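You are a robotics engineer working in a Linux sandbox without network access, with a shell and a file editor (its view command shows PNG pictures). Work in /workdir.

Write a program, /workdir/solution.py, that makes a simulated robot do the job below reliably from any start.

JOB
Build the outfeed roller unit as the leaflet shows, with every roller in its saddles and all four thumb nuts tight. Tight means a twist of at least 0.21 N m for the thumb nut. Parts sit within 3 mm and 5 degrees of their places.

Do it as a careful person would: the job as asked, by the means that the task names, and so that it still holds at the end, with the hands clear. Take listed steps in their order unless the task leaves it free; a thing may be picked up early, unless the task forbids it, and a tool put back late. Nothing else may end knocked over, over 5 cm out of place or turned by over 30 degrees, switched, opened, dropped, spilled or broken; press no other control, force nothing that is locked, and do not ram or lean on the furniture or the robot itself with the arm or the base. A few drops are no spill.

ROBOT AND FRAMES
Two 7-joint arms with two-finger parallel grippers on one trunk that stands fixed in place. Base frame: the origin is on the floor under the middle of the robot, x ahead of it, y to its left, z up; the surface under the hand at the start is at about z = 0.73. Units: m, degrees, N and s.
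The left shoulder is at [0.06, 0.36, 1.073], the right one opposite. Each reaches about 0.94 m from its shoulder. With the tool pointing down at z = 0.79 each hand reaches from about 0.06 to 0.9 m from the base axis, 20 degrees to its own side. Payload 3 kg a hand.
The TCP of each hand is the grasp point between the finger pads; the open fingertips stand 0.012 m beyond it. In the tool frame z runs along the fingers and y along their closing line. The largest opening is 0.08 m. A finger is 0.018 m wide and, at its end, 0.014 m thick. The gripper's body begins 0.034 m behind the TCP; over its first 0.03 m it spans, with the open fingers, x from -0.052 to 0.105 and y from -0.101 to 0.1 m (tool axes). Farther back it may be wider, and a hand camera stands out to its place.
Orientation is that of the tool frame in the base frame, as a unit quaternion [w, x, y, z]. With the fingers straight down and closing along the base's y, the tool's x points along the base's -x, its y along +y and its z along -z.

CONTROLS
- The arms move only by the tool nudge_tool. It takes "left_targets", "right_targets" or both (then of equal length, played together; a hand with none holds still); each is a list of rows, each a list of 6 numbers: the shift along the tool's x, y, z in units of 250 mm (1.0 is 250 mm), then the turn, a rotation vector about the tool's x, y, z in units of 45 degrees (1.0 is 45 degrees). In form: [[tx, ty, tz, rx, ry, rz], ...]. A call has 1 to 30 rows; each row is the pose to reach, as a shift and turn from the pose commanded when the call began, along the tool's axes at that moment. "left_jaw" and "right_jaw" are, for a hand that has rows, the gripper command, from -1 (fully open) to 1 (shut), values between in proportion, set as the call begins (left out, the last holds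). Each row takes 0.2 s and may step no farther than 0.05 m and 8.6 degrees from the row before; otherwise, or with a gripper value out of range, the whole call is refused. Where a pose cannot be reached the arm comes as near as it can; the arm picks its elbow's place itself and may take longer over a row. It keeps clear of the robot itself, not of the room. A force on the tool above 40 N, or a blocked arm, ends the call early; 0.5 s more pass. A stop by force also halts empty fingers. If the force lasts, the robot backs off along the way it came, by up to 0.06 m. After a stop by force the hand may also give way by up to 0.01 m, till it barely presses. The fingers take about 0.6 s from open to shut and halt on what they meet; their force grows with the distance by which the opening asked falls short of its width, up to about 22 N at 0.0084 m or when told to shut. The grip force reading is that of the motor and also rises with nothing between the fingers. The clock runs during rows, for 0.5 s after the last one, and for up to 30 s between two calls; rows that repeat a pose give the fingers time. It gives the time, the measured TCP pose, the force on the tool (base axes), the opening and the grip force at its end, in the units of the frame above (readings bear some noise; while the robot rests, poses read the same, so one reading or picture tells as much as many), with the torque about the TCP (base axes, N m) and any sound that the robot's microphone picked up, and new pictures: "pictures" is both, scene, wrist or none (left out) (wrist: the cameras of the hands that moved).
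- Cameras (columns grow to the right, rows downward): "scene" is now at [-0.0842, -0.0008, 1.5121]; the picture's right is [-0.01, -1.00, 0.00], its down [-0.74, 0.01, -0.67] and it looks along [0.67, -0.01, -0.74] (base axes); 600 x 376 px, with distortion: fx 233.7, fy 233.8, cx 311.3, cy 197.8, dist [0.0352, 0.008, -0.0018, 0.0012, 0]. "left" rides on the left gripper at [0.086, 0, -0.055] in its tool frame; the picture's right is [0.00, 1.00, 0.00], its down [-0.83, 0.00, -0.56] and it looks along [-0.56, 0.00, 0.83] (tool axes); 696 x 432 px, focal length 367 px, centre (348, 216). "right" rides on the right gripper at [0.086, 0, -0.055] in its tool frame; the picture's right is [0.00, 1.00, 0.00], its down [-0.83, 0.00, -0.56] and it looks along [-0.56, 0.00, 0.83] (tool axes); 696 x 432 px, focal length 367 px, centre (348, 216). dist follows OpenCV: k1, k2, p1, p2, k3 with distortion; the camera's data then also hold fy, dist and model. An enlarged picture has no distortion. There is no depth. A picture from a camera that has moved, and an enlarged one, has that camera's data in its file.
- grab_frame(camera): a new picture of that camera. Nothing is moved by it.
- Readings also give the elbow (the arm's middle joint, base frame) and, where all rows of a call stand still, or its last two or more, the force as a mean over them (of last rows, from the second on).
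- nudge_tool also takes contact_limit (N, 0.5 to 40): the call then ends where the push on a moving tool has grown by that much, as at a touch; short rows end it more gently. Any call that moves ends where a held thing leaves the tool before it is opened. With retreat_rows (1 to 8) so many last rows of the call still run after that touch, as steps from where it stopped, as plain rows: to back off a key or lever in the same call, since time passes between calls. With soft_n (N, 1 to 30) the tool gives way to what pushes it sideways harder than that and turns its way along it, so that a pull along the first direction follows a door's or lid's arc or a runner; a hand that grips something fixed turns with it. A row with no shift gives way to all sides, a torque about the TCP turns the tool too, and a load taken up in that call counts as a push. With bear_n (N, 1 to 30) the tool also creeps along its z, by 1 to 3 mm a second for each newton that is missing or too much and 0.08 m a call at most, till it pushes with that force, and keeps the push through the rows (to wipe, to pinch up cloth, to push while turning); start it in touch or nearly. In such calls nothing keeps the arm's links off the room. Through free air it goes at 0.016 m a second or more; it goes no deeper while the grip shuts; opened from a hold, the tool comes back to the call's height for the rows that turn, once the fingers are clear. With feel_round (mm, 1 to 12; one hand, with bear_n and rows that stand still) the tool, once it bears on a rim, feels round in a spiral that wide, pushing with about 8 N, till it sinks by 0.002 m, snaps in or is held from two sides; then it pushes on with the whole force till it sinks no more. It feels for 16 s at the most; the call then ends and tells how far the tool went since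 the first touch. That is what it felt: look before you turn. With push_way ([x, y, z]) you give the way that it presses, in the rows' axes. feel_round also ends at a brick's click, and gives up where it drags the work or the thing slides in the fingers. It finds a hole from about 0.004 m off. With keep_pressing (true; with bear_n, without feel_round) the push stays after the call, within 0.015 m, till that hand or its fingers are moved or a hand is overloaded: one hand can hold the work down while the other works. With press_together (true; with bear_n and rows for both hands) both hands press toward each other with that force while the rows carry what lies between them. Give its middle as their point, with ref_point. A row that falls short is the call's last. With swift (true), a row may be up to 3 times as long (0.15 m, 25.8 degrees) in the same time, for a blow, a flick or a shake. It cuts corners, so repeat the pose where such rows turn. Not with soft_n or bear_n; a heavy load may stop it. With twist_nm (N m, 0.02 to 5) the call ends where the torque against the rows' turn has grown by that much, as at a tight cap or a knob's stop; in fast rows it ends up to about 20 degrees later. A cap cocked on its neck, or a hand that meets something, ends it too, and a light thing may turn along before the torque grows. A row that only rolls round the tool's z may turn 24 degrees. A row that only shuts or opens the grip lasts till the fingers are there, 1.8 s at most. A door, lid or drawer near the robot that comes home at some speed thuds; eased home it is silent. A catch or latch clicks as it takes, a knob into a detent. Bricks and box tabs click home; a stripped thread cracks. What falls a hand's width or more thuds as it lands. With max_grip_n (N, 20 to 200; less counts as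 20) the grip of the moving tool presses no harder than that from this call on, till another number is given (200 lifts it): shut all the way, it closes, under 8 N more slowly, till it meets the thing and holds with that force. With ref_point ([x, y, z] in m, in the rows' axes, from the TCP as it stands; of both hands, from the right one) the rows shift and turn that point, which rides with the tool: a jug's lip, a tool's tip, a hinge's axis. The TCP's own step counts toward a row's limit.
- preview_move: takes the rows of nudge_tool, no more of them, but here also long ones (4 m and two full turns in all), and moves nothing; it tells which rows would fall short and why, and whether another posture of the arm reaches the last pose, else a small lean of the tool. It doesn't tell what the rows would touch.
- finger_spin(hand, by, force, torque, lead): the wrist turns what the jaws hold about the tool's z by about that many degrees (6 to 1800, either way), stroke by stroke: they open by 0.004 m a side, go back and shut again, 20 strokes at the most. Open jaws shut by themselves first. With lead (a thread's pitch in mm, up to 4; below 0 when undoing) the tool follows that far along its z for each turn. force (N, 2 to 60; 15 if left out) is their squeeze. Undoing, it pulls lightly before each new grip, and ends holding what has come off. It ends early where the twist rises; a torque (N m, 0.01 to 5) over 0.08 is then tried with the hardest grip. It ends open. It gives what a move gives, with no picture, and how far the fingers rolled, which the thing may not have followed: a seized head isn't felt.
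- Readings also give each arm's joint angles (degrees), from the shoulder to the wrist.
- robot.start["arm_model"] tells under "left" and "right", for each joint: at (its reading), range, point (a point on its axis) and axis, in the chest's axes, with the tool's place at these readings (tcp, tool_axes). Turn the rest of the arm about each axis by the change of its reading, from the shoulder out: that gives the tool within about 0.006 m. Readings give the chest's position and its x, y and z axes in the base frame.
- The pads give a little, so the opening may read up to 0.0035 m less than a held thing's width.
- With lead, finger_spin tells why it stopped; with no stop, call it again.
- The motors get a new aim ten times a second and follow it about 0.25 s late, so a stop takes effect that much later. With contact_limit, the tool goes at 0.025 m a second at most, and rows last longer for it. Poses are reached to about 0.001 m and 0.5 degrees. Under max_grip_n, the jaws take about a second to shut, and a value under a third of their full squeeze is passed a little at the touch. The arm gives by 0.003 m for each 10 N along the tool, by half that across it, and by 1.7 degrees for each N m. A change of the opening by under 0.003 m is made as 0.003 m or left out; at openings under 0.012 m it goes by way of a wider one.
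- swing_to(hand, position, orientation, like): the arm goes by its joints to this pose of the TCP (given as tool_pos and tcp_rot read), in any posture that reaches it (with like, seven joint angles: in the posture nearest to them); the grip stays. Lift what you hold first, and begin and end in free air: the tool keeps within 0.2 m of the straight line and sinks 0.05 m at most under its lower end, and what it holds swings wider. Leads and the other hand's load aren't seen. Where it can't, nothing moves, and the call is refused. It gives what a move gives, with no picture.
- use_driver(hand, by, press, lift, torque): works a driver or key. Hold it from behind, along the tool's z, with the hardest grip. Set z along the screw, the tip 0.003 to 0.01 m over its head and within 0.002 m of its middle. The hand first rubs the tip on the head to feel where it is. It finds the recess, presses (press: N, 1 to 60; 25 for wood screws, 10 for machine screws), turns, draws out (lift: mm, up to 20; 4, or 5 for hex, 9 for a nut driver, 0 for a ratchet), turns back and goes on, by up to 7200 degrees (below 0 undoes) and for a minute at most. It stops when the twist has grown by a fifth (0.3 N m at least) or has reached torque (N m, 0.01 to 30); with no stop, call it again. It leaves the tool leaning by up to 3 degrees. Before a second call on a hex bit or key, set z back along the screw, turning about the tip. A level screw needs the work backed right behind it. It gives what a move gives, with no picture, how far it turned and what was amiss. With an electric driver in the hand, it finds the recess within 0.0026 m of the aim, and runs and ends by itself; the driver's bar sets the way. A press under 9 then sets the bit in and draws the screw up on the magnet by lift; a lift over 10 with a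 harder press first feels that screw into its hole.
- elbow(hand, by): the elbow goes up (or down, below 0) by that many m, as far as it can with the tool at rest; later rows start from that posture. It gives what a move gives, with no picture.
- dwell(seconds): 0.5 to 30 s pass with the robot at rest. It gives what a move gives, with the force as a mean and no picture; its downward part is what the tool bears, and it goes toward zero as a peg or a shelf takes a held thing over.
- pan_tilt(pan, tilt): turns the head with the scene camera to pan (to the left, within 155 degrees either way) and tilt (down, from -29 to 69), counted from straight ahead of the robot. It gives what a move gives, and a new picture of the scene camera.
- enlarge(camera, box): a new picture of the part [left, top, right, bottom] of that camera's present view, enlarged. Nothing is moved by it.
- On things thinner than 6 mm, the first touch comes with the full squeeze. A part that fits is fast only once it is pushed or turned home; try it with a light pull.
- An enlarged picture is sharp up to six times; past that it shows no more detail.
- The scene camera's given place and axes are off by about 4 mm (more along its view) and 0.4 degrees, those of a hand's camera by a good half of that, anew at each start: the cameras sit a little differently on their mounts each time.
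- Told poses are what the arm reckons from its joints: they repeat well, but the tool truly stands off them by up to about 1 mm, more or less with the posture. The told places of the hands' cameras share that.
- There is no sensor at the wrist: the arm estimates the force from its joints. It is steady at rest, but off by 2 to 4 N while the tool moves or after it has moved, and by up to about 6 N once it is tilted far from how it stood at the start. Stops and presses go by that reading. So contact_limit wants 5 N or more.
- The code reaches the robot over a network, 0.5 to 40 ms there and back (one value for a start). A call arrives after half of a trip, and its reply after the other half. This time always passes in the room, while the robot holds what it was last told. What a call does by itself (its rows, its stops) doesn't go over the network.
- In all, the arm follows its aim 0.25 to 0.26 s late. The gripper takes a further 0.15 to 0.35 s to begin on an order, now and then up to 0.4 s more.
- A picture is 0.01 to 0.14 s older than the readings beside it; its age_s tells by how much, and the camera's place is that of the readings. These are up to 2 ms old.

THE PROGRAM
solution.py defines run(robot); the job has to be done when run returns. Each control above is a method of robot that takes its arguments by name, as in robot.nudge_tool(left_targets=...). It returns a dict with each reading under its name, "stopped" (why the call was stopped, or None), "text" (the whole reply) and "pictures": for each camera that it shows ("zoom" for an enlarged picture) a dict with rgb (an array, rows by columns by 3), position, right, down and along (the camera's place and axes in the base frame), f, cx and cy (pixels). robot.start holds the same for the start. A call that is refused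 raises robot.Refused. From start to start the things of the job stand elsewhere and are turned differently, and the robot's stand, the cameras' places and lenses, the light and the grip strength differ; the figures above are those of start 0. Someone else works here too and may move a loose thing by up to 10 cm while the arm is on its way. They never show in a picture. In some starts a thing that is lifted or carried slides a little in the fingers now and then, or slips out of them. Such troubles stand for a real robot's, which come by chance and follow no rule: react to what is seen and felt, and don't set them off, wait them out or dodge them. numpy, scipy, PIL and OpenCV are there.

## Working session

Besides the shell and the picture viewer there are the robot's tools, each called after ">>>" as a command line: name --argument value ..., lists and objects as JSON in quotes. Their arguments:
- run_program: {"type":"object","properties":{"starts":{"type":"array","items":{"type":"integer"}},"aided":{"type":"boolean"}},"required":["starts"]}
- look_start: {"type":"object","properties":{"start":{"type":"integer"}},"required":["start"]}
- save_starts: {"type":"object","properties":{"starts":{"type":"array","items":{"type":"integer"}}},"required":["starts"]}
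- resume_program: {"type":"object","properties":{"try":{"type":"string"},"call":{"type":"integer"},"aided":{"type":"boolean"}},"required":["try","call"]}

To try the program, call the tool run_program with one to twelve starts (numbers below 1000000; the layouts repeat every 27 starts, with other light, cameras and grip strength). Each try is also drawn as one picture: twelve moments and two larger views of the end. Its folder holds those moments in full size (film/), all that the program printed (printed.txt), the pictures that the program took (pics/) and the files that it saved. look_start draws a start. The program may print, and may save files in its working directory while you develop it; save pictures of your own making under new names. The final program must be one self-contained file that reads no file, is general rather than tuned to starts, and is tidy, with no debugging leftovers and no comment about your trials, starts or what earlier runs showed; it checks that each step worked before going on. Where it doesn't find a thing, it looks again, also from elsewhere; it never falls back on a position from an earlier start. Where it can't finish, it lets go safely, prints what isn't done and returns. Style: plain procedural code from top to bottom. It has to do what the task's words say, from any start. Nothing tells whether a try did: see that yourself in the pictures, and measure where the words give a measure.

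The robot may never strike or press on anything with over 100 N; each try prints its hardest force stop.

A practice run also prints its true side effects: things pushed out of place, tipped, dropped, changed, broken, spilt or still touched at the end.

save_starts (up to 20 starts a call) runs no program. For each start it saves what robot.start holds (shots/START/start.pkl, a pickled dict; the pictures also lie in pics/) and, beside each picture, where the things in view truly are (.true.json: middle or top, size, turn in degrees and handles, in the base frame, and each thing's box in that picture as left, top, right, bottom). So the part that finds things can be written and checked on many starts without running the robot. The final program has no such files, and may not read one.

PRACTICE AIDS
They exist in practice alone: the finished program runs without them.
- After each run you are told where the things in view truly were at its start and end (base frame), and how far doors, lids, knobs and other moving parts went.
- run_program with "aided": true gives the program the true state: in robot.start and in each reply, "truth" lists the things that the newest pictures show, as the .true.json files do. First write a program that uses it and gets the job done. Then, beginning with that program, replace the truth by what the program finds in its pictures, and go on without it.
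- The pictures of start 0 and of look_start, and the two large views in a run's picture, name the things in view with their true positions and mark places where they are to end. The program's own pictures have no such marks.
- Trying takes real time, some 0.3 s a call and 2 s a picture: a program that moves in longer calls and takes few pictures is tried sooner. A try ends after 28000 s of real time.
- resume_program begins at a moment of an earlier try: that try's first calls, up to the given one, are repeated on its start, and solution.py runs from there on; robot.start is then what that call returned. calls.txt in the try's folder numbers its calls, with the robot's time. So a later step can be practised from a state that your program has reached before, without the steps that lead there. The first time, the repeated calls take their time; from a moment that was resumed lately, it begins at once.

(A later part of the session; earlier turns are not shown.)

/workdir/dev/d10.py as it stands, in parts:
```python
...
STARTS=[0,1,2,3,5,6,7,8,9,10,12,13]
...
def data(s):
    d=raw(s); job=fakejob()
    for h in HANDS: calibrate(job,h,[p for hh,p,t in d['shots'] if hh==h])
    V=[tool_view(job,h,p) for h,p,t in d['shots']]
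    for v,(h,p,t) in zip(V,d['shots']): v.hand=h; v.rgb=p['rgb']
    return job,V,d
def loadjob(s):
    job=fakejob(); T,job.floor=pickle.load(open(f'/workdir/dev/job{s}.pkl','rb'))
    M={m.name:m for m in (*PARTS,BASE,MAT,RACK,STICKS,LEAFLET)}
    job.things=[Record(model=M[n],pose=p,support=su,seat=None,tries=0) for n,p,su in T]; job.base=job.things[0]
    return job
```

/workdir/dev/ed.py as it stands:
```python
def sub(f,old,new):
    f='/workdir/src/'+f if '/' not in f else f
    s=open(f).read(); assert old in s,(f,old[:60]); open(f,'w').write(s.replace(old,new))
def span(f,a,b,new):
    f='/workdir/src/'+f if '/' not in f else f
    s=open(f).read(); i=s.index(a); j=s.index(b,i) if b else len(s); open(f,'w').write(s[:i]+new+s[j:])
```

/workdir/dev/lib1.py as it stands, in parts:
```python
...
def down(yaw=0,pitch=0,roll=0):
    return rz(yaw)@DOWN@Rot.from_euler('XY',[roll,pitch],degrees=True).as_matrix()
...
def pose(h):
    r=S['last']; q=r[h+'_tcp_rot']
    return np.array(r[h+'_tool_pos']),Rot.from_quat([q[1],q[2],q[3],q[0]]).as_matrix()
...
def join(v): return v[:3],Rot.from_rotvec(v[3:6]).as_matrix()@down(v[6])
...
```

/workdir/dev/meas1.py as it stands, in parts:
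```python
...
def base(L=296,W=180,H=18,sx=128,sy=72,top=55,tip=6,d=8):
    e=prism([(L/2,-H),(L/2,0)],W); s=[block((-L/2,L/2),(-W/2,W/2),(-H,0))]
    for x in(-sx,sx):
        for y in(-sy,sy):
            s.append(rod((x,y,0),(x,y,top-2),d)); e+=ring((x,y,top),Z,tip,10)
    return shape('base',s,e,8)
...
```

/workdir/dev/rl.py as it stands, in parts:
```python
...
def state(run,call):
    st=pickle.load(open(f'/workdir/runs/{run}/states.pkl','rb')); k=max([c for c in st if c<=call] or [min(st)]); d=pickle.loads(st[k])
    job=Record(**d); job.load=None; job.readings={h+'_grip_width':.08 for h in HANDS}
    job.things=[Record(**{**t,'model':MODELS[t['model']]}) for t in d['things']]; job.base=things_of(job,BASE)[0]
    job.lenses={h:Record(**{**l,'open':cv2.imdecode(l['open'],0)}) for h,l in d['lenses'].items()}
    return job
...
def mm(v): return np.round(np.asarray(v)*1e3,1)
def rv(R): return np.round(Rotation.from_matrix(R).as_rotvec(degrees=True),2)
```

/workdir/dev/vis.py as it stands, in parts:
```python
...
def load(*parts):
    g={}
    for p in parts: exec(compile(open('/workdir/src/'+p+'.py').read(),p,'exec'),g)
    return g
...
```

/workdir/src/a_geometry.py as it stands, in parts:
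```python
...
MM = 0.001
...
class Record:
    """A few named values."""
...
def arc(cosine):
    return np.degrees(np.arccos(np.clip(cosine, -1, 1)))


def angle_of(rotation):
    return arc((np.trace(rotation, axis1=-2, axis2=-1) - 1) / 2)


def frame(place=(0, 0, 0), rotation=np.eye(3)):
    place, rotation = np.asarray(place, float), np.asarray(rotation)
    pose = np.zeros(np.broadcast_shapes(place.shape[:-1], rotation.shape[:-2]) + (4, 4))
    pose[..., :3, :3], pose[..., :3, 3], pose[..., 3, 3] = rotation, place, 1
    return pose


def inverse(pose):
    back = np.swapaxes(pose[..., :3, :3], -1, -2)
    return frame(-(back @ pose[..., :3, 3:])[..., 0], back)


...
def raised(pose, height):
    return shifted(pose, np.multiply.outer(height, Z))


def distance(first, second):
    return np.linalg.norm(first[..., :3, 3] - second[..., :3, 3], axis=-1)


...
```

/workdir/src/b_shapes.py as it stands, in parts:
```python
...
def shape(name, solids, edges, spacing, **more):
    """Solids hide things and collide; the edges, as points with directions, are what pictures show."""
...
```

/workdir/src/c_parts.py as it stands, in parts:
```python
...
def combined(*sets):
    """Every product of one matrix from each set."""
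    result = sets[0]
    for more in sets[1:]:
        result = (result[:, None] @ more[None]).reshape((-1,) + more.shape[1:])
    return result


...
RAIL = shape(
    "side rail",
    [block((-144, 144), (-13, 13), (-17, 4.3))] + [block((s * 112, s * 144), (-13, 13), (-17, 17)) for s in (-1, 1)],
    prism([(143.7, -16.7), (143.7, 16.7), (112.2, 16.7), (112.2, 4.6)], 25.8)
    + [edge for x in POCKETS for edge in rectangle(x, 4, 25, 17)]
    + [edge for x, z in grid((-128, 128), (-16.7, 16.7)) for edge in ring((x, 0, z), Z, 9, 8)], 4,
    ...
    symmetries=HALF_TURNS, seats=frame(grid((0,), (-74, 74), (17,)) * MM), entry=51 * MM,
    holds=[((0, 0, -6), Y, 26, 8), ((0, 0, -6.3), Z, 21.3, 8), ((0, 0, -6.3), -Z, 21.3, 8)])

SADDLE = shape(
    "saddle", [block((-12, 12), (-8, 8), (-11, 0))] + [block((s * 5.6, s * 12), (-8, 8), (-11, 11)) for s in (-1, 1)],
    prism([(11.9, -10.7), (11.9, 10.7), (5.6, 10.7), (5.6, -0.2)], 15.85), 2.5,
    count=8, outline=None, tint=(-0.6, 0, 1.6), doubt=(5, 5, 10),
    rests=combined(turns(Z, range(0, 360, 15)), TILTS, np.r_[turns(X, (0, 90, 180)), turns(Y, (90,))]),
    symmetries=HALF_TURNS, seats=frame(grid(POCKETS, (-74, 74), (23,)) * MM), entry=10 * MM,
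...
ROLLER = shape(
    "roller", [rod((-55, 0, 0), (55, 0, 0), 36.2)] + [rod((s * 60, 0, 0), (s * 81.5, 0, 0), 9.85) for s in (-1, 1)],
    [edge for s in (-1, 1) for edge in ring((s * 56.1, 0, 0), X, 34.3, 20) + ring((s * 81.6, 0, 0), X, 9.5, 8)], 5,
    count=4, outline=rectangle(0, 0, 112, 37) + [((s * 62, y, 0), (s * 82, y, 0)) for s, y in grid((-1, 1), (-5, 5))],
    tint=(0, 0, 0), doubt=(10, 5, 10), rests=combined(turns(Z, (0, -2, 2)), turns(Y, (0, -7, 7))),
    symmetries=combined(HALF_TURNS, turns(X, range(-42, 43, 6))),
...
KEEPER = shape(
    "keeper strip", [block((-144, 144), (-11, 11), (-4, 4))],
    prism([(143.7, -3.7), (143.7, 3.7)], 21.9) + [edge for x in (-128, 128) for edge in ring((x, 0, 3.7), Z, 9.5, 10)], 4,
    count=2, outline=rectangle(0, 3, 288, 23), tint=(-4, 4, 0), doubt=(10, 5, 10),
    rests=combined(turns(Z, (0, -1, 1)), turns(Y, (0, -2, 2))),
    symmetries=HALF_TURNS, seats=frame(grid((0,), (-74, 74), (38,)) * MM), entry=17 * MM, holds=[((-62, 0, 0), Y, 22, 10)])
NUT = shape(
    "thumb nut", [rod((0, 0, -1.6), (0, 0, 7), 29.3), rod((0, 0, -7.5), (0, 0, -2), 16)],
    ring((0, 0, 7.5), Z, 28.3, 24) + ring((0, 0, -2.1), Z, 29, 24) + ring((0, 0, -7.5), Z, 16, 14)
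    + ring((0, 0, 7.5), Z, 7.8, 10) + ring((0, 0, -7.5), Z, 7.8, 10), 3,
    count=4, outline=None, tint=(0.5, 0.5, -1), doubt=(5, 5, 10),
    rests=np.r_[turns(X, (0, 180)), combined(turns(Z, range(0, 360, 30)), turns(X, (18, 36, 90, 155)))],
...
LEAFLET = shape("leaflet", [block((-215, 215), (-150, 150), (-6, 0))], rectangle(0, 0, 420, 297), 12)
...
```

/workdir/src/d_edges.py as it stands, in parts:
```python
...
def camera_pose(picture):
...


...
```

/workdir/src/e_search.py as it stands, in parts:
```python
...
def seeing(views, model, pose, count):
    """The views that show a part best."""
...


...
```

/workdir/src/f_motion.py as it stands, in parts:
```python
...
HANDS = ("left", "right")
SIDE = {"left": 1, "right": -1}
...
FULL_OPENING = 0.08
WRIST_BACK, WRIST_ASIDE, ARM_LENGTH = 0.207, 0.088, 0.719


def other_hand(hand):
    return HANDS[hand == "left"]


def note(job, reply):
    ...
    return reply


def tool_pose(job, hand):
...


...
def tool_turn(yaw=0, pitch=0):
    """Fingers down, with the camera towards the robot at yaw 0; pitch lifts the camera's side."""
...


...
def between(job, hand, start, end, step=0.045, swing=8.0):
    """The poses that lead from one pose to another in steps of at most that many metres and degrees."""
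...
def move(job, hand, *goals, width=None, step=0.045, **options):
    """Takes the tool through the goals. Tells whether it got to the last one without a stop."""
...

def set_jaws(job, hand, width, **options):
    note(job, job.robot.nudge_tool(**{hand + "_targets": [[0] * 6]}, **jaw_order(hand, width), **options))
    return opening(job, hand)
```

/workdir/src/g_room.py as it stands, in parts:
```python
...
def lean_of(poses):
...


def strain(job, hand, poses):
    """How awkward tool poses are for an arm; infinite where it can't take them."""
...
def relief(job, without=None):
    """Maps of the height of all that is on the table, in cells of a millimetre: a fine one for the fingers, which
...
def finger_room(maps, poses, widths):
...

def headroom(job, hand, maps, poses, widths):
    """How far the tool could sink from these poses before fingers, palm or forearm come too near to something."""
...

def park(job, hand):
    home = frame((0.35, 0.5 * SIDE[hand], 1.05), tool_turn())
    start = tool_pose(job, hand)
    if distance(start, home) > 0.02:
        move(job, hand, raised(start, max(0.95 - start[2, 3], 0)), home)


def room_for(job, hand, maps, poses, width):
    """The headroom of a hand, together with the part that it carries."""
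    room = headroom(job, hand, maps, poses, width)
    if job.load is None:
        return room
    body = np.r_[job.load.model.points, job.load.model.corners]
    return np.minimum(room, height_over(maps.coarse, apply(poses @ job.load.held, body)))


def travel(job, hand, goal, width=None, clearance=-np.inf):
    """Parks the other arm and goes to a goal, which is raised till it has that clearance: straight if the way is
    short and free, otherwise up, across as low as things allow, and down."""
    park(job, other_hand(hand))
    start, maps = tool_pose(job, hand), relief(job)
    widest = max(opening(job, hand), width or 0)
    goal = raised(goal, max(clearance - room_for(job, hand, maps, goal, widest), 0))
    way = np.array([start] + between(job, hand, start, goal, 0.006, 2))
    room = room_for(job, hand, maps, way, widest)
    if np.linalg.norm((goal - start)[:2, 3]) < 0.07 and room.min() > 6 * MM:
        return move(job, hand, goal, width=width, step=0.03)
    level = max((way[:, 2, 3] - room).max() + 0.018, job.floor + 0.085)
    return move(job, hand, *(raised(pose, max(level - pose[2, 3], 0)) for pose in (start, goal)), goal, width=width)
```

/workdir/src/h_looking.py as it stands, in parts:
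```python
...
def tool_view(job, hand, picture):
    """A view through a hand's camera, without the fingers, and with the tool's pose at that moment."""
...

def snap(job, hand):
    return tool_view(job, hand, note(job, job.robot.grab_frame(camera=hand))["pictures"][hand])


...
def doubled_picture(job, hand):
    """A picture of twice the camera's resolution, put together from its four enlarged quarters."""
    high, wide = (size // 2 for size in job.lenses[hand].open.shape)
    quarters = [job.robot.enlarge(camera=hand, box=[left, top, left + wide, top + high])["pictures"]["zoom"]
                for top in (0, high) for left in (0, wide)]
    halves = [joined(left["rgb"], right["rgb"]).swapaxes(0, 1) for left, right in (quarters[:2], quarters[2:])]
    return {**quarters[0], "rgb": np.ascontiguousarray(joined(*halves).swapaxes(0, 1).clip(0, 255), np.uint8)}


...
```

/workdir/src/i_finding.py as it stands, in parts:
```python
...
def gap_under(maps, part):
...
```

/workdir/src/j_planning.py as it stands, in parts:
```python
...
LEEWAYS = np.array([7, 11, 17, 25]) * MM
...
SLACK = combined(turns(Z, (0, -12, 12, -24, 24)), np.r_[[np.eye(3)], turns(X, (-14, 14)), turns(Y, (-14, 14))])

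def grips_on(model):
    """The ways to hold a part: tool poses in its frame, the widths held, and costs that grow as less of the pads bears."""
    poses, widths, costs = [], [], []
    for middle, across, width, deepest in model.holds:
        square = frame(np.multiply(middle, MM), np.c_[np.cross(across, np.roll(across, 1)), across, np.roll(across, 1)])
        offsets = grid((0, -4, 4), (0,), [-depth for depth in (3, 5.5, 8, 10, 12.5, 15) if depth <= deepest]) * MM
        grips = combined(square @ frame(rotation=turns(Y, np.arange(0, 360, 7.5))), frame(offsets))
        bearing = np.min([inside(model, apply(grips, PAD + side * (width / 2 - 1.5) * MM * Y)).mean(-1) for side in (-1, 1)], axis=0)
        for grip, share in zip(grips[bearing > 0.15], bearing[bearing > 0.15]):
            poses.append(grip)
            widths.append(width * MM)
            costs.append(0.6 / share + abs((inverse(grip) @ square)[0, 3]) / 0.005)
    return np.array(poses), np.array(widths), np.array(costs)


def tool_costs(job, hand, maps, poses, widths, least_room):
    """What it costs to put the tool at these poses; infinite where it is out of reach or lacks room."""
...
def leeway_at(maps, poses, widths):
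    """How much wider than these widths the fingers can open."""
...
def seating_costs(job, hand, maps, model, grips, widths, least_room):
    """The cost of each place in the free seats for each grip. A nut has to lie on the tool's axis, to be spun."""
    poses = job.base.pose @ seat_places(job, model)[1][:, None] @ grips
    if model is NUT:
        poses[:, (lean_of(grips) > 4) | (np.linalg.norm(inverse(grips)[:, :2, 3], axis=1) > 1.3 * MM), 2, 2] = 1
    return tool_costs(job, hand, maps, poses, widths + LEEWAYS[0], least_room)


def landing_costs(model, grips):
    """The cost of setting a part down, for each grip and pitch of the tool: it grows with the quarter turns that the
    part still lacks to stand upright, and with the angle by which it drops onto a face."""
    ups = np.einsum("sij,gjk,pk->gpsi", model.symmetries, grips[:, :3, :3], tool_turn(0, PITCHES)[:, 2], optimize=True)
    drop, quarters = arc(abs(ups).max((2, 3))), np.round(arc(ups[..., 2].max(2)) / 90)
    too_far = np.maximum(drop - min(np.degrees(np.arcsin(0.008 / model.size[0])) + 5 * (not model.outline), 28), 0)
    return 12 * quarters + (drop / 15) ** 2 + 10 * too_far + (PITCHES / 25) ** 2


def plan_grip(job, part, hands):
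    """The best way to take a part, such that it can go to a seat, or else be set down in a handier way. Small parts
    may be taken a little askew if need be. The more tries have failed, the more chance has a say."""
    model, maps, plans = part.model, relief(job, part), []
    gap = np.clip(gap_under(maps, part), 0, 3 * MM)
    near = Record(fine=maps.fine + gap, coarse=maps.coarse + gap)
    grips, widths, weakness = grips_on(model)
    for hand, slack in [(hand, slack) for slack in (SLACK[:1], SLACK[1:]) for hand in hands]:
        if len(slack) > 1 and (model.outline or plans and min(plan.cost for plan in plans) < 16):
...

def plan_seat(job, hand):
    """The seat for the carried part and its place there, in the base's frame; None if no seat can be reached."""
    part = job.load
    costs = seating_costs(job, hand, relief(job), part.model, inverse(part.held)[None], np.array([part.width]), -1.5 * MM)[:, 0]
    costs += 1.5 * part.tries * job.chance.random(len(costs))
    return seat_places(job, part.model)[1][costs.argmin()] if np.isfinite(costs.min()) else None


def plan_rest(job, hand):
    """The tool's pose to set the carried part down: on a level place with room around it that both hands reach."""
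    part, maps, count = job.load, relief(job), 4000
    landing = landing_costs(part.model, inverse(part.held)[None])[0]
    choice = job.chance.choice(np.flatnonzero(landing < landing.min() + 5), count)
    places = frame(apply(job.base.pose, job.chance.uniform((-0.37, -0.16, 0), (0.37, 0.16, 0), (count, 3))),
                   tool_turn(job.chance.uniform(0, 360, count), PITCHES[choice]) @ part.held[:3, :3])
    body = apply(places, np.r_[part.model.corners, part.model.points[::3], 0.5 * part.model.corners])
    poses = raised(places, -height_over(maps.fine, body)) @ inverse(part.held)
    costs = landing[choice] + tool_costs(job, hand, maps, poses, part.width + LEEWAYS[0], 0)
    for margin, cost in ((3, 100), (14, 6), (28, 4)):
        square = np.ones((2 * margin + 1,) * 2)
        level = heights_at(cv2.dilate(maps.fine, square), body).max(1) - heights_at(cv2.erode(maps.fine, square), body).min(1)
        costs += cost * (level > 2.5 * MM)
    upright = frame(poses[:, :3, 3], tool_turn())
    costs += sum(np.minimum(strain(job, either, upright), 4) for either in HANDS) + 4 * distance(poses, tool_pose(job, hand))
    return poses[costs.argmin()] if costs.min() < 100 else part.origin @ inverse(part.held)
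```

View /workdir/v/a.png

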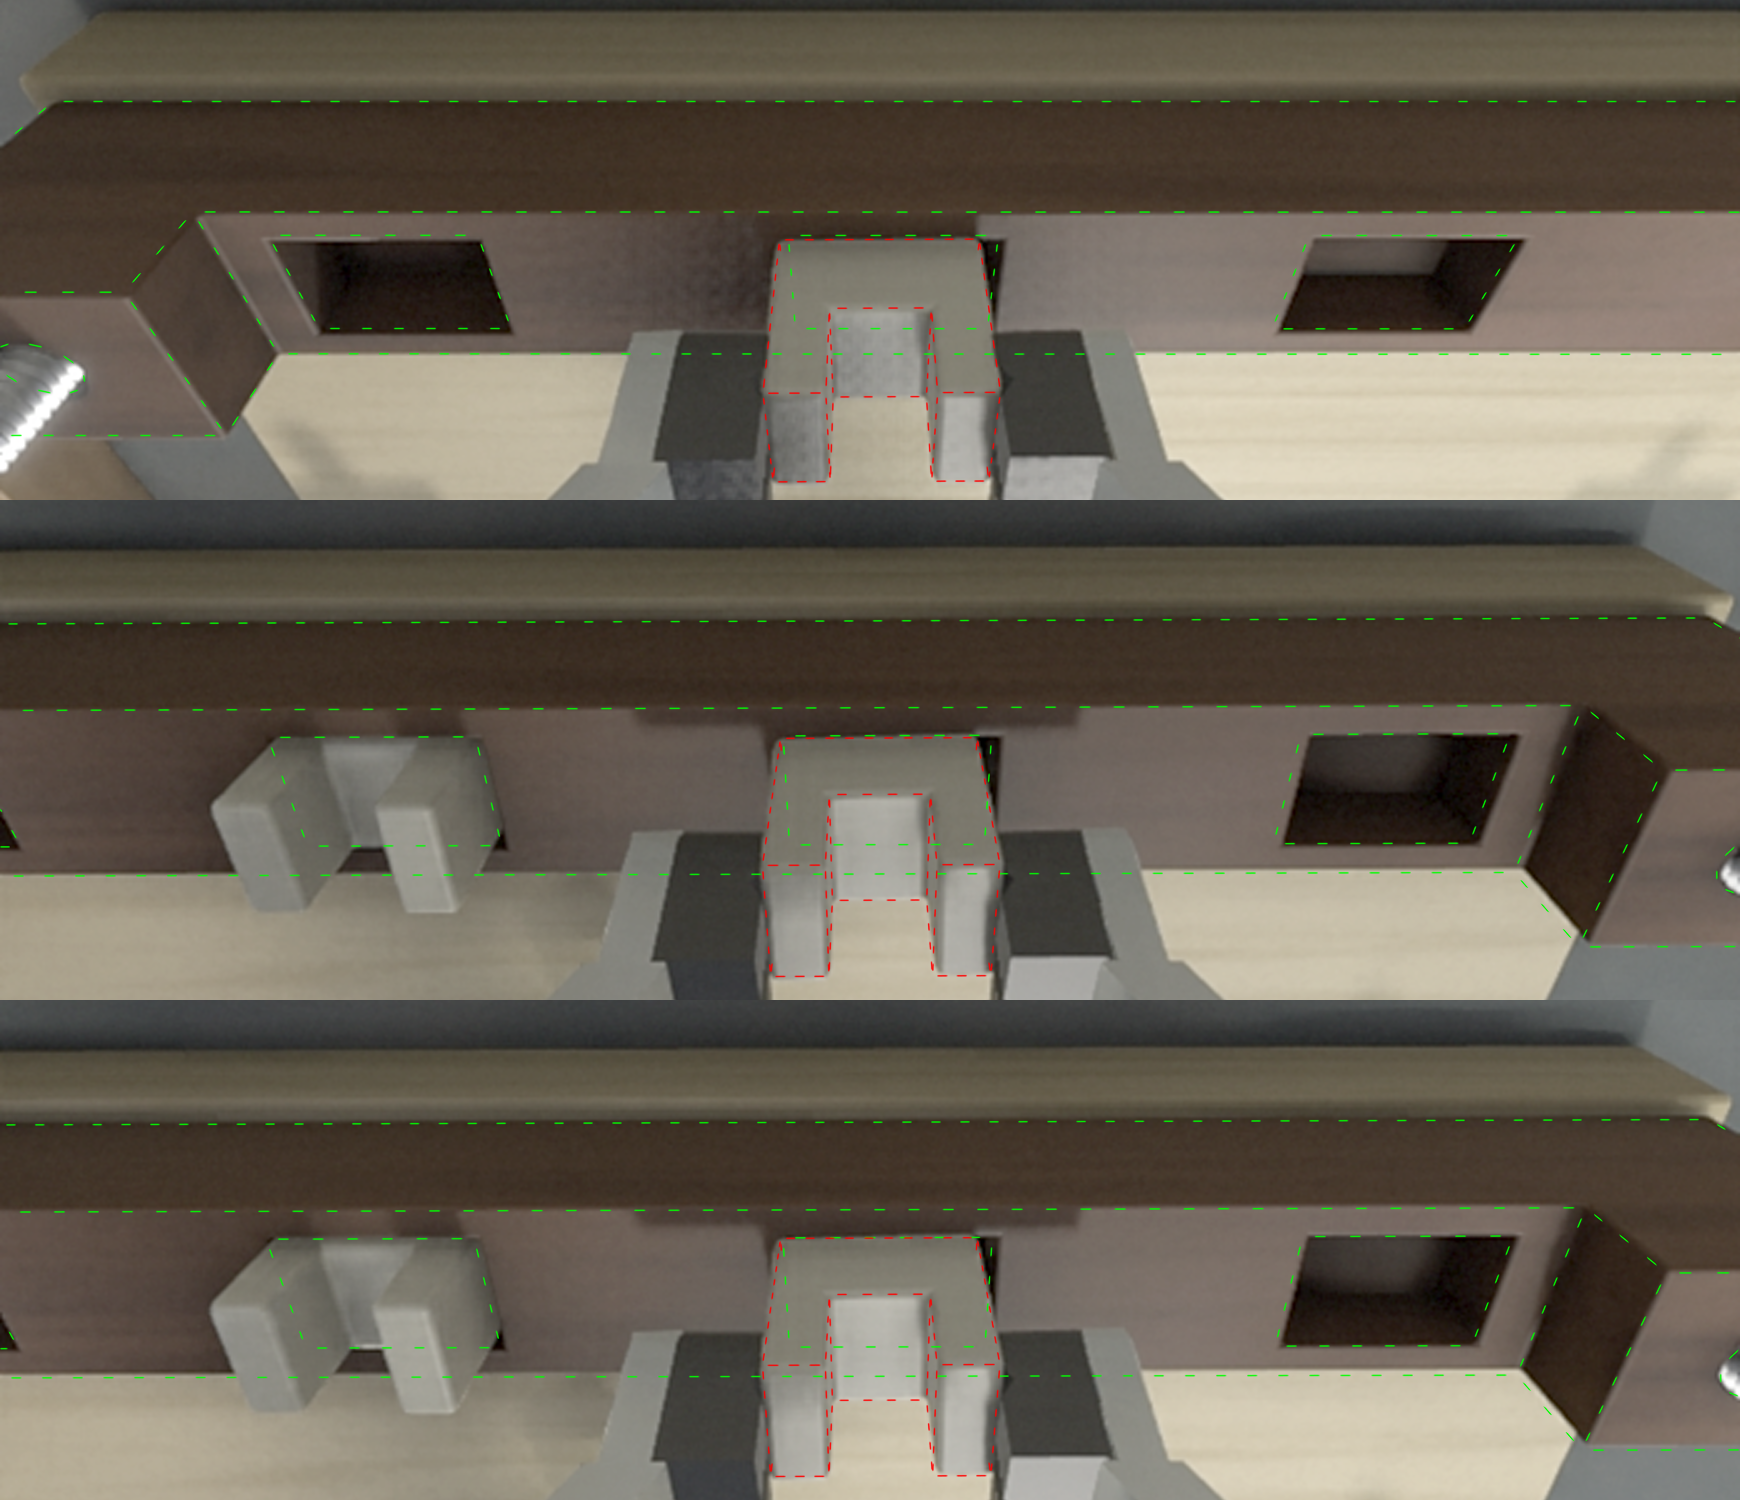

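```bash
cd /workdir; cat > dev/t1.py <<'E'
from rl import *
for s in range(0,6):
    st=pickle.load(open(f'shots/{s}/start.pkl','rb')); job=Record(readings=st)
    for h in HANDS:
        m=inverse(tool_pose(job,h))@camera_pose(st['pictures'][h]); print(s,h[0],'start',mm(m[:3,3]),rv(m[:3,:3]))
for s in (1,2):
    d=pickle.load(open(f'/workdir/runs/010_start{s}/data.pkl','rb'))
    for h,p,t in d['shots']:
        m=inverse(t)@camera_pose(p); print(s,h[0],mm(m[:3,3]),rv(m[:3,:3]))
for run in ('012_start1','012_start8'):
    job=state(run,0)
    for h in HANDS: print(run,h,mm(job.mounts[h][:3,3]),rv(job.mounts[h][:3,:3]))
E
./py dev/t1.py
```

```text
0 l start [ 85.1   0.1 -54.4] [-26.85 -26.76  87.09]
0 r start [ 85.6   0.  -54.5] [-26.76 -26.78  87.1 ]
1 l start [ 85.9   0.6 -54.6] [-26.8  -26.74  87.16]
1 r start [ 85.6   0.  -54.5] [-26.77 -26.81  87.18]
2 l start [ 86.4   0.2 -54.5] [-26.85 -26.72  87.02]
2 r start [ 85.5  -0.1 -54.2] [-26.82 -26.78  87.1 ]
3 l start [ 85.3  -0.9 -54.9] [-26.77 -26.75  87.06]
3 r start [ 85.9   0.3 -54.2] [-26.78 -26.79  87.08]
4 l start [ 86.5   0.2 -54.7] [-26.79 -26.8   87.03]
4 r start [ 85.6  -0.1 -54.4] [-26.76 -26.79  87.07]
5 l start [ 86.5  -0.1 -54.4] [-26.75 -26.81  87.07]
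5 r start [ 85.6   0.  -54.6] [-26.77 -26.82  87.04]
1 r [ 85.6   0.  -54.3] [-26.89 -26.88  87.1 ]
1 r [ 85.6  -0.1 -54.5] [-26.69 -26.72  87.21]
1 r [ 85.5  -0.2 -54.5] [-26.87 -26.77  87.13]
1 r [ 85.5  -0.3 -54.4] [-26.86 -26.75  87.13]
1 r [ 85.6  -0.1 -54.4] [-26.83 -26.84  87.12]
1 r [ 85.7  -0.2 -54.2] [-26.82 -26.74  87.09]
1 r [ 85.6   0.1 -54.4] [-26.71 -26.84  87.13]
1 r [ 85.5  -0.1 -54.4] [-26.83 -26.81  87.06]
1 r [ 85.9  -0.  -54.4] [-26.83 -26.85  87.12]
1 l [ 85.9  -1.1 -54.5] [-26.82 -26.84  87.13]
1 l [ 86.5  -0.  -54.1] [-26.73 -26.71  87.15]
1 l [ 86.4  -0.1 -54.4] [-26.75 -26.78  87.2 ]
2 r [ 85.7  -0.1 -54.3] [-26.75 -26.87  86.98]
2 r [ 85.4  -0.1 -54.5] [-26.69 -26.71  86.97]
2 r [ 85.8   0.1 -54.4] [-26.88 -26.88  87.09]
2 r [ 85.4  -0.3 -54.6] [-26.75 -26.71  87.  ]
2 r [ 85.6   0.1 -54.1] [-26.75 -26.89  86.98]
2 r [ 85.4  -0.1 -54.5] [-26.81 -26.79  87.02]
2 r [ 85.7  -0.2 -54.7] [-26.93 -26.75  87.04]
2 l [ 85.1  -0.6 -54.8] [-26.8  -26.9   87.04]
2 l [ 85.   -0.7 -54.9] [-26.71 -26.9   86.96]
2 l [ 85.9  -0.6 -54.6] [-26.74 -26.72  87.07]
2 l [ 85.9  -0.6 -54.4] [-26.76 -26.84  87.03]
012_start1 left [ 85.9   0.6 -54.6] [-26.8  -26.74  87.16]
012_start1 right [ 85.6   0.  -54.5] [-26.77 -26.81  87.18]
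012_start8 left [ 86.2   0.2 -54.4] [-26.96 -26.77  87.05]
012_start8 right [ 85.6   0.  -54.6] [-26.88 -26.69  87.03]
```

```bash
cd /workdir; cat > dev/t1.py <<'E'
from rl import *
for s in STARTS:
    job=loadjob(s)
    print(s,'base',mm(job.base.pose[:2,3]).astype(int),' | '.join('%s %s yaw %d up %s'%(t.model.name[:4],mm(t.pose[:3,3]).astype(int),np.degrees(np.arctan2(t.pose[1,0],t.pose[0,0])),np.round(t.pose[2,:3]).astype(int)) for t in job.things if t.model in (RAIL,KEEPER,LEAFLET)))
    print('     far small:',[(t.model.name[:3],mm(t.pose[:2,3]).astype(int).tolist()) for t in job.things if t.model in (SADDLE,NUT,ROLLER) and min(np.linalg.norm(t.pose[:2,3]-job.shoulders[h][:2]) for h in HANDS)>.78])
E
./py dev/t1.py; cat dev/t_plan.py; ls shots/3 shots/3/pics
```

```text
0 base [667  60] leaf [981  21 861] yaw -87 up [0 1 1] | keep [ 659 -307  752] yaw 0 up [0 0 1] | keep [ 659 -252  752] yaw 179 up [0 0 1] | side [804  60 756] yaw 89 up [0 0 1] | side [530  59 756] yaw 89 up [0 0 1]
     far small: [('thu', [856, -124]), ('sad', [854, 52])]
1 base [567  59] leaf [888 128 859] yaw -98 up [0 1 1] | keep [ 559 -307  752] yaw 179 up [0 0 1] | keep [ 559 -252  752] yaw 179 up [0 0 1] | side [430  59 756] yaw 89 up [0 0 1] | side [704  59 754] yaw 89 up [0 0 1]
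     far small: []
2 base [716  60] leaf [1037   49  860] yaw -89 up [0 1 1] | keep [ 709 -250  751] yaw 0 up [0 0 1] | keep [ 709 -306  752] yaw -179 up [0 0 1] | side [853  60 754] yaw 90 up [0 0 1] | side [580  60 756] yaw 89 up [0 0 1]
     far small: [('thu', [850, -125]), ('thu', [905, -280]), ('thu', [832, -188]), ('sad', [886, -227]), ('sad', [912, -178])]
3 base [717 -90] leaf [1044 -121  858] yaw -83 up [0 1 0] | keep [ 709 -457  752] yaw 179 up [0 0 1] | keep [ 709 -402  752] yaw 179 up [0 0 1] | side [580 -90 755] yaw 89 up [0 0 1] | side [ 922 -182  742] yaw 89 up [0 1 0]
     far small: [('rol', [867, 168]), ('thu', [905, -423])]
5 base [667  58] leaf [984  32 859] yaw -83 up [0 1 0] | keep [ 658 -307  753] yaw 179 up [0 0 1] | keep [ 658 -252  753] yaw 179 up [0 0 1] | side [517  52 757] yaw 90 up [0 0 1] | side [804  59 755] yaw 90 up [0 0 1]
     far small: [('thu', [847, -137]), ('sad', [852, -74]), ('sad', [858, -171])]
6 base [617 109] leaf [924 165 858] yaw -90 up [0 1 0] | keep [ 610 -256  752] yaw 0 up [0 0 1] | keep [ 610 -201  753] yaw 0 up [0 0 1] | side [754 109 756] yaw 90 up [0 0 1] | side [481 109 756] yaw 90 up [0 0 1]
     far small: []
7 base [668  59] leaf [1013  103  859] yaw -92 up [0 1 1] | keep [ 660 -307  753] yaw 0 up [0 0 1] | keep [ 659 -251  753] yaw 179 up [0 0 1] | side [805  60 756] yaw 90 up [0 0 1] | side [530  60 756] yaw 90 up [0 0 1]
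     far small: [('thu', [852, -262]), ('thu', [832, -139]), ('sad', [861, -63])]
8 base [618 -39] leaf [947  19 859] yaw -87 up [0 1 1] | keep [ 610 -406  753] yaw 179 up [0 0 1] | keep [ 610 -351  753] yaw 179 up [0 0 1] | side [481 -39 756] yaw 89 up [0 0 1] | side [755 -39 756] yaw 89 up [0 0 1]
     far small: []
9 base [567 -38] leaf [885 -76 860] yaw -95 up [0 1 1] | keep [ 559 -406  752] yaw -179 up [0 0 1] | keep [ 559 -351  752] yaw 179 up [0 0 1] | side [704 -39 755] yaw 89 up [0 0 1] | side [ 408 -127  756] yaw 85 up [0 0 1]
     far small: []
10 base [718 -39] leaf [1018  -68  860] yaw -85 up [0 1 1] | keep [ 710 -407  753] yaw 179 up [0 0 1] | keep [ 710 -352  752] yaw 179 up [0 0 1] | side [854 -40 757] yaw 89 up [0 0 1] | side [581 -39 756] yaw 89 up [0 0 1]
     far small: [('rol', [838, 219]), ('thu', [836, -282]), ('sad', [919, -318])]
12 base [617  10] leaf [915 -21 861] yaw -89 up [0 1 1] | keep [ 609 -356  752] yaw 0 up [0 0 1] | keep [ 609 -301  752] yaw -179 up [0 0 1] | side [479  10 755] yaw 90 up [0 0 1] | side [766  28 755] yaw 102 up [0 0 1]
     far small: []
13 base [667  60] leaf [982  20 860] yaw -88 up [0 1 1] | keep [ 659 -306  753] yaw 0 up [0 0 1] | keep [ 659 -251  753] yaw 0 up [0 0 1] | side [530  60 756] yaw 90 up [0 0 1] | side [839 215 755] yaw 94 up [0 0 1]
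     far small: [('thu', [855, -176]), ('sad', [854, -43]), ('sad', [821, -101])]
import sys; sys.path.insert(0,'/workdir/dev')
from d10 import *
np.set_printoptions(precision=3,suppress=True,linewidth=200)
for s in map(int,sys.argv[1:]):
    job=loadjob(s); t0=time.time(); out=[]
    g['tool_pose']=lambda job,h:job.at
    for m in PARTS:
        for _ in range(30):
            L=loose_parts(job,m)
            if not L: break
            part=L[0]; plan=plan_grip(job,part,HANDS)
            if plan is None: out.append(m.name[:3]+':NONE@%s'%part.pose[:3,3]); job.things.remove(part); continue
            job.things.remove(part); job.load=part; part.held,part.width,part.origin=plan.held,plan.width,part.pose; job.at=plan.pose; job.hand=plan.hand
            place=plan_seat(job,plan.hand)
            d='%s:%s c%.0f w%d+%d l%.0f'%(m.name.split()[-1][:3],plan.hand[0],plan.cost,plan.width*1e3,round((plan.opening-plan.width)*1e3),lean_of(plan.pose))
            if place is not None:
                part.pose=job.base.pose@place; d+='/%.0f'%lean_of(part.pose@inverse(part.held)); job.things.append(part); settle(job,part)
            else:
                goal=plan_rest(job,plan.hand); P=goal@part.held; u=P[2,:3]
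                if m is NUT: f=np.r_[unit(u[:2]),0] if abs(u[2])<.707 else Z*np.sign(u[2])
                elif m is ROLLER: f=u
                else: f=np.eye(3)[abs(u).argmax()]*np.sign(u[abs(u).argmax()])
                R=Rotation.align_vectors([Z],[P[:3,:3]@f])[0].as_matrix()@P[:3,:3]
                part.pose=frame(P[:3,3],R); part.pose=raised(part.pose,-gap_under(relief(job),part))
                d+=' REST l%.0f drop%.0f up%.0f %s'%(lean_of(goal),arc(u@f),arc(f[2]),np.round((part.pose-job.base.pose)[:3,3]*1e3).astype(int)); job.things.insert(1,part)
                part.n=getattr(part,'n',0)+1
                if part.n>3: job.things.remove(part); d+=' GIVEUP'
            job.load=None; out.append(d)
    print('start',s,'%.0fs'%(time.time()-t0),' | '.join(out),flush=True)
shots/3:
pics
start.pkl

shots/3/pics:
000_left.json
000_left.png
000_left.true.json
000_right.json
000_right.png
000_right.true.json
000_scene.json
000_scene.png
000_scene.true.json
```

```bash
cd /workdir; cat > dev/t1.py <<'E'
from rl import *
job,V,d=data(3); j=loadjob(3)
P=[t for t in j.things if t.model is RAIL][1].pose
vs=seeing(V,RAIL,P,2)
ims=[cv2.resize((255*(v.rgb/255.)**.7).astype(np.uint8),None,fx=.6,fy=.6,interpolation=cv2.INTER_AREA) for v in vs]
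sc=cv2.imread('shots/3/pics/000_scene.png')[...,::-1]; sc=cv2.resize(sc[60:250,160:465],(ims[0].shape[1],ims[0].shape[0]),interpolation=cv2.INTER_CUBIC)
cv2.imwrite('v/a.png',np.hstack([ims[0],sc])[...,::-1])
print(P)
for t in j.things: print(t.model.name,mm(t.pose[:3,3]).astype(int))
E
./py dev/t1.py
```

```text
[[ 0.01 -0.    1.    0.92]
 [ 1.   -0.   -0.01 -0.18]
 [ 0.    1.    0.    0.74]
 [ 0.    0.    0.    1.  ]]
base [717 -90 756]
leaflet [1044 -121  858]
mat [709 -91 737]
keeper strip [ 709 -457  752]
keeper strip [ 709 -402  752]
side rail [580 -90 755]
side rail [ 922 -182  742]
roller [654 189 759]
roller [724 189 759]
roller [585 190 758]
roller [867 168 755]
roller rack [689 188 748]
sticks [ 709 -430  742]
thumb nut [ 686 -348  745]
thumb nut [ 635 -343  745]
thumb nut [ 726 -275  745]
thumb nut [ 905 -423  736]
saddle [ 506 -237  738]
saddle [504 -99 737]
saddle [ 810 -515  736]
saddle [ 665 -290  748]
saddle [ 511 -383  737]
saddle [ 544 -329  749]
saddle [ 605 -509  740]
saddle [ 608 -271  748]
```

View /workdir/v/a.png

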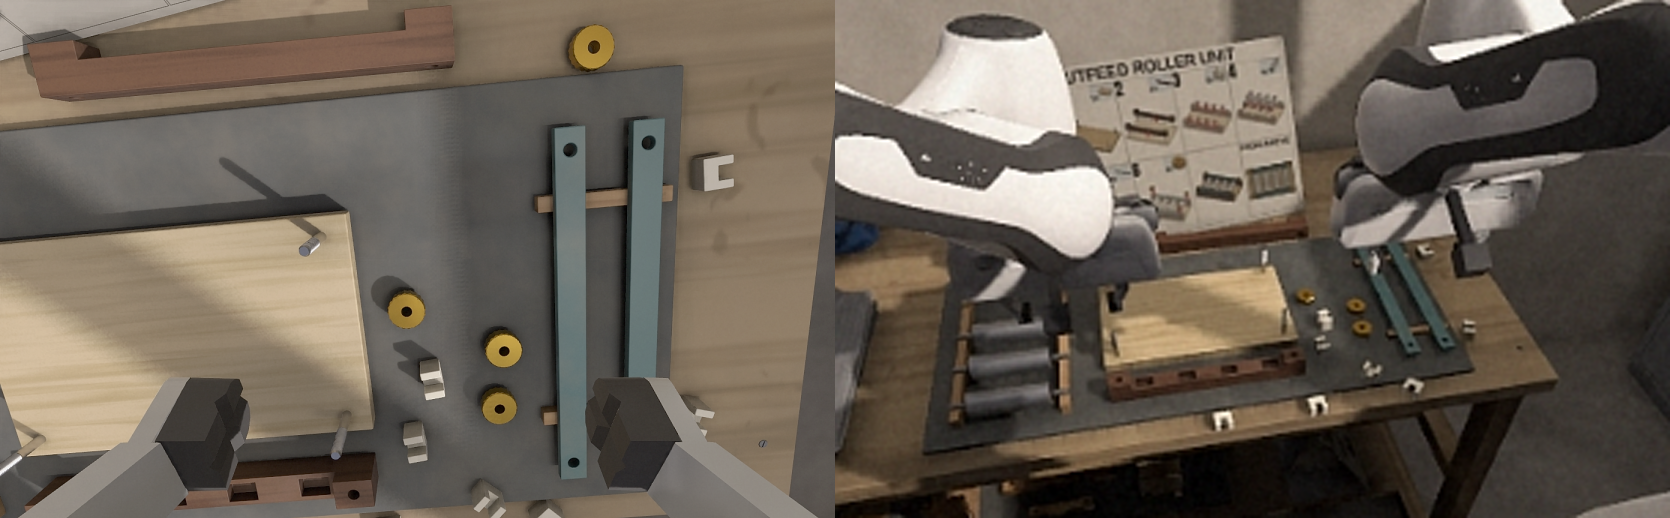

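```bash
cd /workdir; cat dev/ed.py; cp -r src dev/src_012; cat > dev/t1.py <<'E'
from ed import *
# views tied to the tool's reading
sub('h_looking','''def snap(job, hand):
    return tool_view(job, hand, note(job, job.robot.grab_frame(camera=hand))["pictures"][hand])
''','''def picture_from(job, hand, reply):
    """A hand camera's picture, with its place reckoned from the tool's reading, by which the arm is steered."""
    (picture,) = note(job, reply)["pictures"].values()
    return {**picture, "position": (tool_pose(job, hand) @ job.mounts[hand])[:3, 3]}


def snap(job, hand):
    return tool_view(job, hand, picture_from(job, hand, job.robot.grab_frame(camera=hand)))
''')
sub('h_looking','''job.robot.enlarge(camera=hand, box=[left, top, left + wide, top + high])["pictures"]["zoom"]''',
 '''picture_from(job, hand, job.robot.enlarge(camera=hand, box=[left, top, left + wide, top + high]))''')
# posture
sub('f_motion','''def set_jaws(''','''def lift_elbow(job, hand):
    """Turns of the tool let the elbow sink sideways, towards the joints' limits; this raises it again."""
    tilt, twist = np.sin(np.radians(job.readings[hand + "_joint angles"][1:3]))
    if abs(tilt * twist) > 0.2:
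        note(job, job.robot.elbow(hand=hand, by=0.3))


def is_twisted(job, hand):
    return abs(job.readings[hand + "_joint angles"][2]) > 45


def set_jaws(''')
sub('f_motion','''WRIST_BACK, WRIST_ASIDE, ARM_LENGTH = 0.207, 0.088, 0.719
''','''WRIST_BACK, WRIST_ASIDE, ARM_LENGTH = 0.207, 0.088, 0.719
POSTURE_AT_REST = [-25, -41, 0, 159, 0, 62, -25]


class Stuck(Exception):
    """An arm can't be got out of the way."""
''')
span('g_room','def park(','def room_for(','''def park(job, hand):
    """Takes an arm to its place of rest, and untwists it there."""
    home = frame((0.35, 0.5 * SIDE[hand], 1.05), tool_turn())
    for _ in range(2):
        start = tool_pose(job, hand)
        if distance(start, home) > 0.02:
            move(job, hand, raised(start, max(0.95 - start[2, 3], 0)), home)
            lift_elbow(job, hand)
    if distance(tool_pose(job, hand), home) > 0.02 or is_twisted(job, hand):
        note(job, job.robot.swing_to(hand=hand, position=home[:3, 3].tolist(), orientation=[0, 0, 1, 0], like=POSTURE_AT_REST))
    if distance(tool_pose(job, hand), home) > 0.02:
        raise Stuck(f"the {hand} arm doesn't get to its place of rest")


''')
span('g_room','def travel(',None,'''def way_to(job, hand, goal, width, clearance):
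    """The stations on the way to a goal, which is raised till it has that clearance: none between if the way is short
    and free, otherwise up, across as low as things allow, and down."""
    start, maps = tool_pose(job, hand), relief(job)
    goal = raised(goal, max(clearance - room_for(job, hand, maps, goal, width), 0))
    way = np.array([start] + between(job, hand, start, goal, 0.006, 2))
    room = room_for(job, hand, maps, way, width)
    if np.linalg.norm((goal - start)[:2, 3]) < 0.07 and room.min() > 6 * MM:
        return [goal]
    level = max((way[:, 2, 3] - room).max() + 0.018, job.floor + 0.085)
    return [raised(pose, max(level - pose[2, 3], 0)) for pose in (start, goal)] + [goal]


def travel(job, hand, goal, width=None, clearance=-np.inf):
    """Parks the other arm and goes to a goal. Tells whether it got there, at the second try if need be."""
    park(job, other_hand(hand))
    for _ in range(2):
        if job.load is None and is_twisted(job, hand):
            park(job, hand)
        stations = way_to(job, hand, goal, max(opening(job, hand), width or 0), clearance)
        arrived = move(job, hand, *stations, width=width, step=0.045 if len(stations) > 1 else 0.03)
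        stopped = job.readings["stopped"]
        lift_elbow(job, hand)
        if arrived or stopped:
            break
    return arrived
''')
# end holds
sub('c_parts','''    holds=[((0, 0, -6), Y, 26, 8), ((0, 0, -6.3), Z, 21.3, 8), ((0, 0, -6.3), -Z, 21.3, 8)])''',
'''    holds=[((0, 0, -6), Y, 26, 8), ((0, 0, -6.3), Z, 21.3, 8), ((0, 0, -6.3), -Z, 21.3, 8)])
END_HOLDS = [((128, y, z), way, 32, 12.5) for y in (-8, 0, 8) for z in (10, 14) for way in (X, -X)]''')
sub('j_planning','def grips_on(model):','def grips_on(model, holds):')
sub('j_planning','in model.holds:','in holds:')
sub('j_planning','''A nut has to lie on the tool's axis, to be spun."""''','''A nut has to lie on the tool's axis, to be spun, and a
    rail held by its end hangs too loosely."""''')
sub('j_planning','''    if model is NUT:
        poses[:, (lean_of(grips) > 4) | (np.linalg.norm(inverse(grips)[:, :2, 3], axis=1) > 1.3 * MM), 2, 2] = 1
    return tool_costs(job, hand, maps, poses, widths + LEEWAYS[0], least_room)''','''    costs = tool_costs(job, hand, maps, poses, widths + LEEWAYS[0], least_room)
    if model is NUT:
        costs[:, (lean_of(grips) > 4) | (np.linalg.norm(inverse(grips)[:, :2, 3], axis=1) > 1.3 * MM)] = np.inf
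    if model is RAIL:
        costs[:, abs(grips[:, 0, 3]) > 0.1] = np.inf
    return costs''')
sub('j_planning','''    too_far = np.maximum(drop - min(np.degrees(np.arcsin(0.008 / model.size[0])) + 5 * (not model.outline), 28), 0)
''','''    slope = 90 - arc(abs(ups[:, :, 0, 0])) if model.outline else 0
    too_far = np.maximum(drop - 23, 0) + np.maximum(slope - 1.5, 0)
''')
span('j_planning','def plan_grip(','def plan_seat(','''def best_grip(job, part, hand, holds, slack, maps):
    """The best of these holds, taken askew by any of these turns, such that the part can go to a seat or else be set
    down in a handier way. The more tries have failed, the more chance has a say."""
    model = part.model
    gap = np.clip(gap_under(relief(job, part), part), -2.5 * MM, 3 * MM)
    near = Record(fine=maps.fine + gap, coarse=maps.coarse + gap)
    grips, widths, weakness = grips_on(model, holds)
    alike = model.symmetries[::3 if len(slack) > 1 and model is NUT else 1]
    poses = frame(part.pose[:3, 3], combined(slack, part.pose[:3, :3] @ alike))[:, None] @ grips
    costs = tool_costs(job, hand, near, poses, widths + LEEWAYS[0], 0)
    usable = np.isfinite(costs)
    if not usable.any():
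        return []
    costs[usable] += 0.02 / leeway_at(near, poses[usable], np.broadcast_to(widths, costs.shape)[usable])
    costs += np.repeat((angle_of(slack) / 9) ** 2 + 3 * (len(slack) > 1), len(alike))[:, None]
    costs += 1.5 * part.tries * job.chance.random(costs.shape)
    (usable,) = np.nonzero(usable.any(0))
    onward = np.minimum(seating_costs(job, hand, relief(job, part), model, grips[usable], widths[usable], 0.3 * MM).min(0),
                        7 + landing_costs(model, grips[usable]).min(1))
    total = costs.min(0)[usable] + weakness[usable] + onward
    best = usable[total.argmin()]
    pose = poses[costs[:, best].argmin(), best]
    return [Record(hand=hand, pose=pose, held=inverse(grips[best]), width=widths[best],
                   opening=widths[best] + leeway_at(near, pose, widths[best]), cost=total.min() + 0.3 * (hand != job.hand))]


def plan_grip(job, part, hands):
    """The best way to take a part, or None. If need be, a rail is taken by an end, and a small part a little askew."""
    holds, maps = part.model.holds, relief(job, part)
    plans = [plan for hand in hands for plan in best_grip(job, part, hand, holds, SLACK[:1], maps)]
    if all(plan.cost > 16 for plan in plans):
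        if part.model is RAIL:
            plans += [plan for hand in hands for plan in best_grip(job, part, hand, END_HOLDS, SLACK[:1], relief(job))]
        elif not part.model.outline:
            plans += [plan for hand in hands for plan in best_grip(job, part, hand, holds, SLACK[1:], maps)]
    return min(plans, key=lambda plan: plan.cost, default=None)


''')
sub('j_planning','upright = frame(poses[:, :3, 3], tool_turn())','upright = frame((poses @ part.held)[:, :3, 3], tool_turn())')
E
./py dev/t1.py && ./py dev/t_plan.py 2 3 13 | tr '|' '\n' | grep -E 'start|rai|NONE'
```

```text
def sub(f,old,new):
    f='/workdir/src/'+f if '/' not in f else f
    s=open(f).read(); assert old in s,(f,old[:60]); open(f,'w').write(s.replace(old,new))
def span(f,a,b,new):
    f='/workdir/src/'+f if '/' not in f else f
    s=open(f).read(); i=s.index(a); j=s.index(b,i) if b else len(s); open(f,'w').write(s[:i]+new+s[j:])Traceback (most recent call last):
  File "/workdir/dev/t1.py", line 3, in <module>
    sub('h_looking','''def snap(job, hand):
    ~~~^^^^^^^^^^^^^^^^^^^^^^^^^^^^^^^^^^^^
        return tool_view(job, hand, note(job, job.robot.grab_frame(camera=hand))["pictures"][hand])
        ^^^^^^^^^^^^^^^^^^^^^^^^^^^^^^^^^^^^^^^^^^^^^^^^^^^^^^^^^^^^^^^^^^^^^^^^^^^^^^^^^^^^^^^^^^^
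    ...<7 lines>...
        return tool_view(job, hand, picture_from(job, hand, job.robot.grab_frame(camera=hand)))
        ^^^^^^^^^^^^^^^^^^^^^^^^^^^^^^^^^^^^^^^^^^^^^^^^^^^^^^^^^^^^^^^^^^^^^^^^^^^^^^^^^^^^^^^
    ''')
    ^^^^
  File "/workdir/dev/ed.py", line 3, in sub
    s=open(f).read(); assert old in s,(f,old[:60]); open(f,'w').write(s.replace(old,new))
      ~~~~^^^
FileNotFoundError: [Errno 2] No such file or directory: '/workdir/src/h_looking'
```

```bash
cd /workdir; sed -i "s#f='/workdir/src/'+f if#f='/workdir/src/'+f.removesuffix('.py')+'.py' if#" dev/ed.py; ./py dev/t1.py && ./py dev/t_plan.py 2 3 13 | tr '|' '\n' | grep -E 'start|rai|NONE'
```

```text
start 2 33s rai:l c11 w32+25 l16 REST l8 drop8 up0 [ 0  5 17] 
 rai:l c2 w26+25 l0/0 
 rai:l c3 w26+25 l7/8 
start 3 19s rai:r c2 w26+25 l0/0 
 sid:NONE@[ 0.922 -0.182  0.742] 
start 13 21s rai:r c2 w26+25 l0/0 
 rai:l c10 w32+25 l1 REST l0 drop0 up0 [-143  -55   -2] 
 rai:l c2 w26+25 l0/0 
```

```bash
cd /workdir; cat > dev/t1.py <<'E'
from rl import *
job=loadjob(3); part=[t for t in job.things if t.model is RAIL][1]
grips,widths,weak=grips_on(RAIL,END_HOLDS); print(len(grips))
poses=(part.pose@frame(rotation=RAIL.symmetries))[:,None]@grips
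poses=poses.reshape(-1,4,4); weak=np.tile(weak,2)
st=strain(job,'right',poses); ok=np.isfinite(st); print(ok.sum(),'gap',gap_under(relief(job,part),part),job.floor)
maps=relief(job); fr=finger_room(maps,poses[ok],.039); hr=headroom(job,'right',maps,poses[ok],np.full(ok.sum(),.039)); fr2=finger_room(relief(job,part),poses[ok],.039)
for i in np.argsort(-hr)[:12]: print(mm(poses[ok][i][:3,3]),'lean %.0f'%lean_of(poses[ok][i]),'st %.1f'%st[ok][i],mm([fr[i],hr[i],fr2[i]]),'share %.2f'%(0.6/weak[ok][i]))
E
./py dev/t1.py
```

```text
8282
638 gap 0.0005580997028766799 0.7280452341162192
[ 934.7 -310.1  756.5] lean 38 st 6.2 [-0.1 -0.1 14. ] share 0.23
[ 930.4 -310.1  762.1] lean 38 st 5.2 [-0.9 -0.9 19.6] share 0.13
[ 930.4 -310.1  762.1] lean 38 st 4.2 [-0.9 -0.9 19.6] share 0.13
[ 936.2 -310.1  754.6] lean 38 st 6.6 [-2.1 -2.1 12. ] share 0.24
[ 928.8 -310.1  761.4] lean 45 st 5.7 [-2.3 -2.3 19.3] share 0.14
[ 931.9 -310.1  760.1] lean 38 st 5.5 [-2.9 -2.9 17.6] share 0.18
[ 931.9 -310.1  760.1] lean 38 st 4.5 [-2.9 -2.9 17.6] share 0.18
[ 930.6 -310.1  759.6] lean 45 st 6.0 [-4.1 -4.1 17.5] share 0.20
[ 933.8 -310.1  756.5] lean 45 st 6.4 [-1.6 -4.3 14.4] share 0.23
[ 933.1 -310.1  758.5] lean 38 st 4.8 [-4.5 -4.5 16. ] share 0.20
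[ 933.1 -310.1  758.5] lean 38 st 5.8 [-4.5 -4.5 16. ] share 0.20
[ 929.1 -310.1  758.5] lean 38 st 4.2 [-4.5 -4.5 16. ] share 0.24
```

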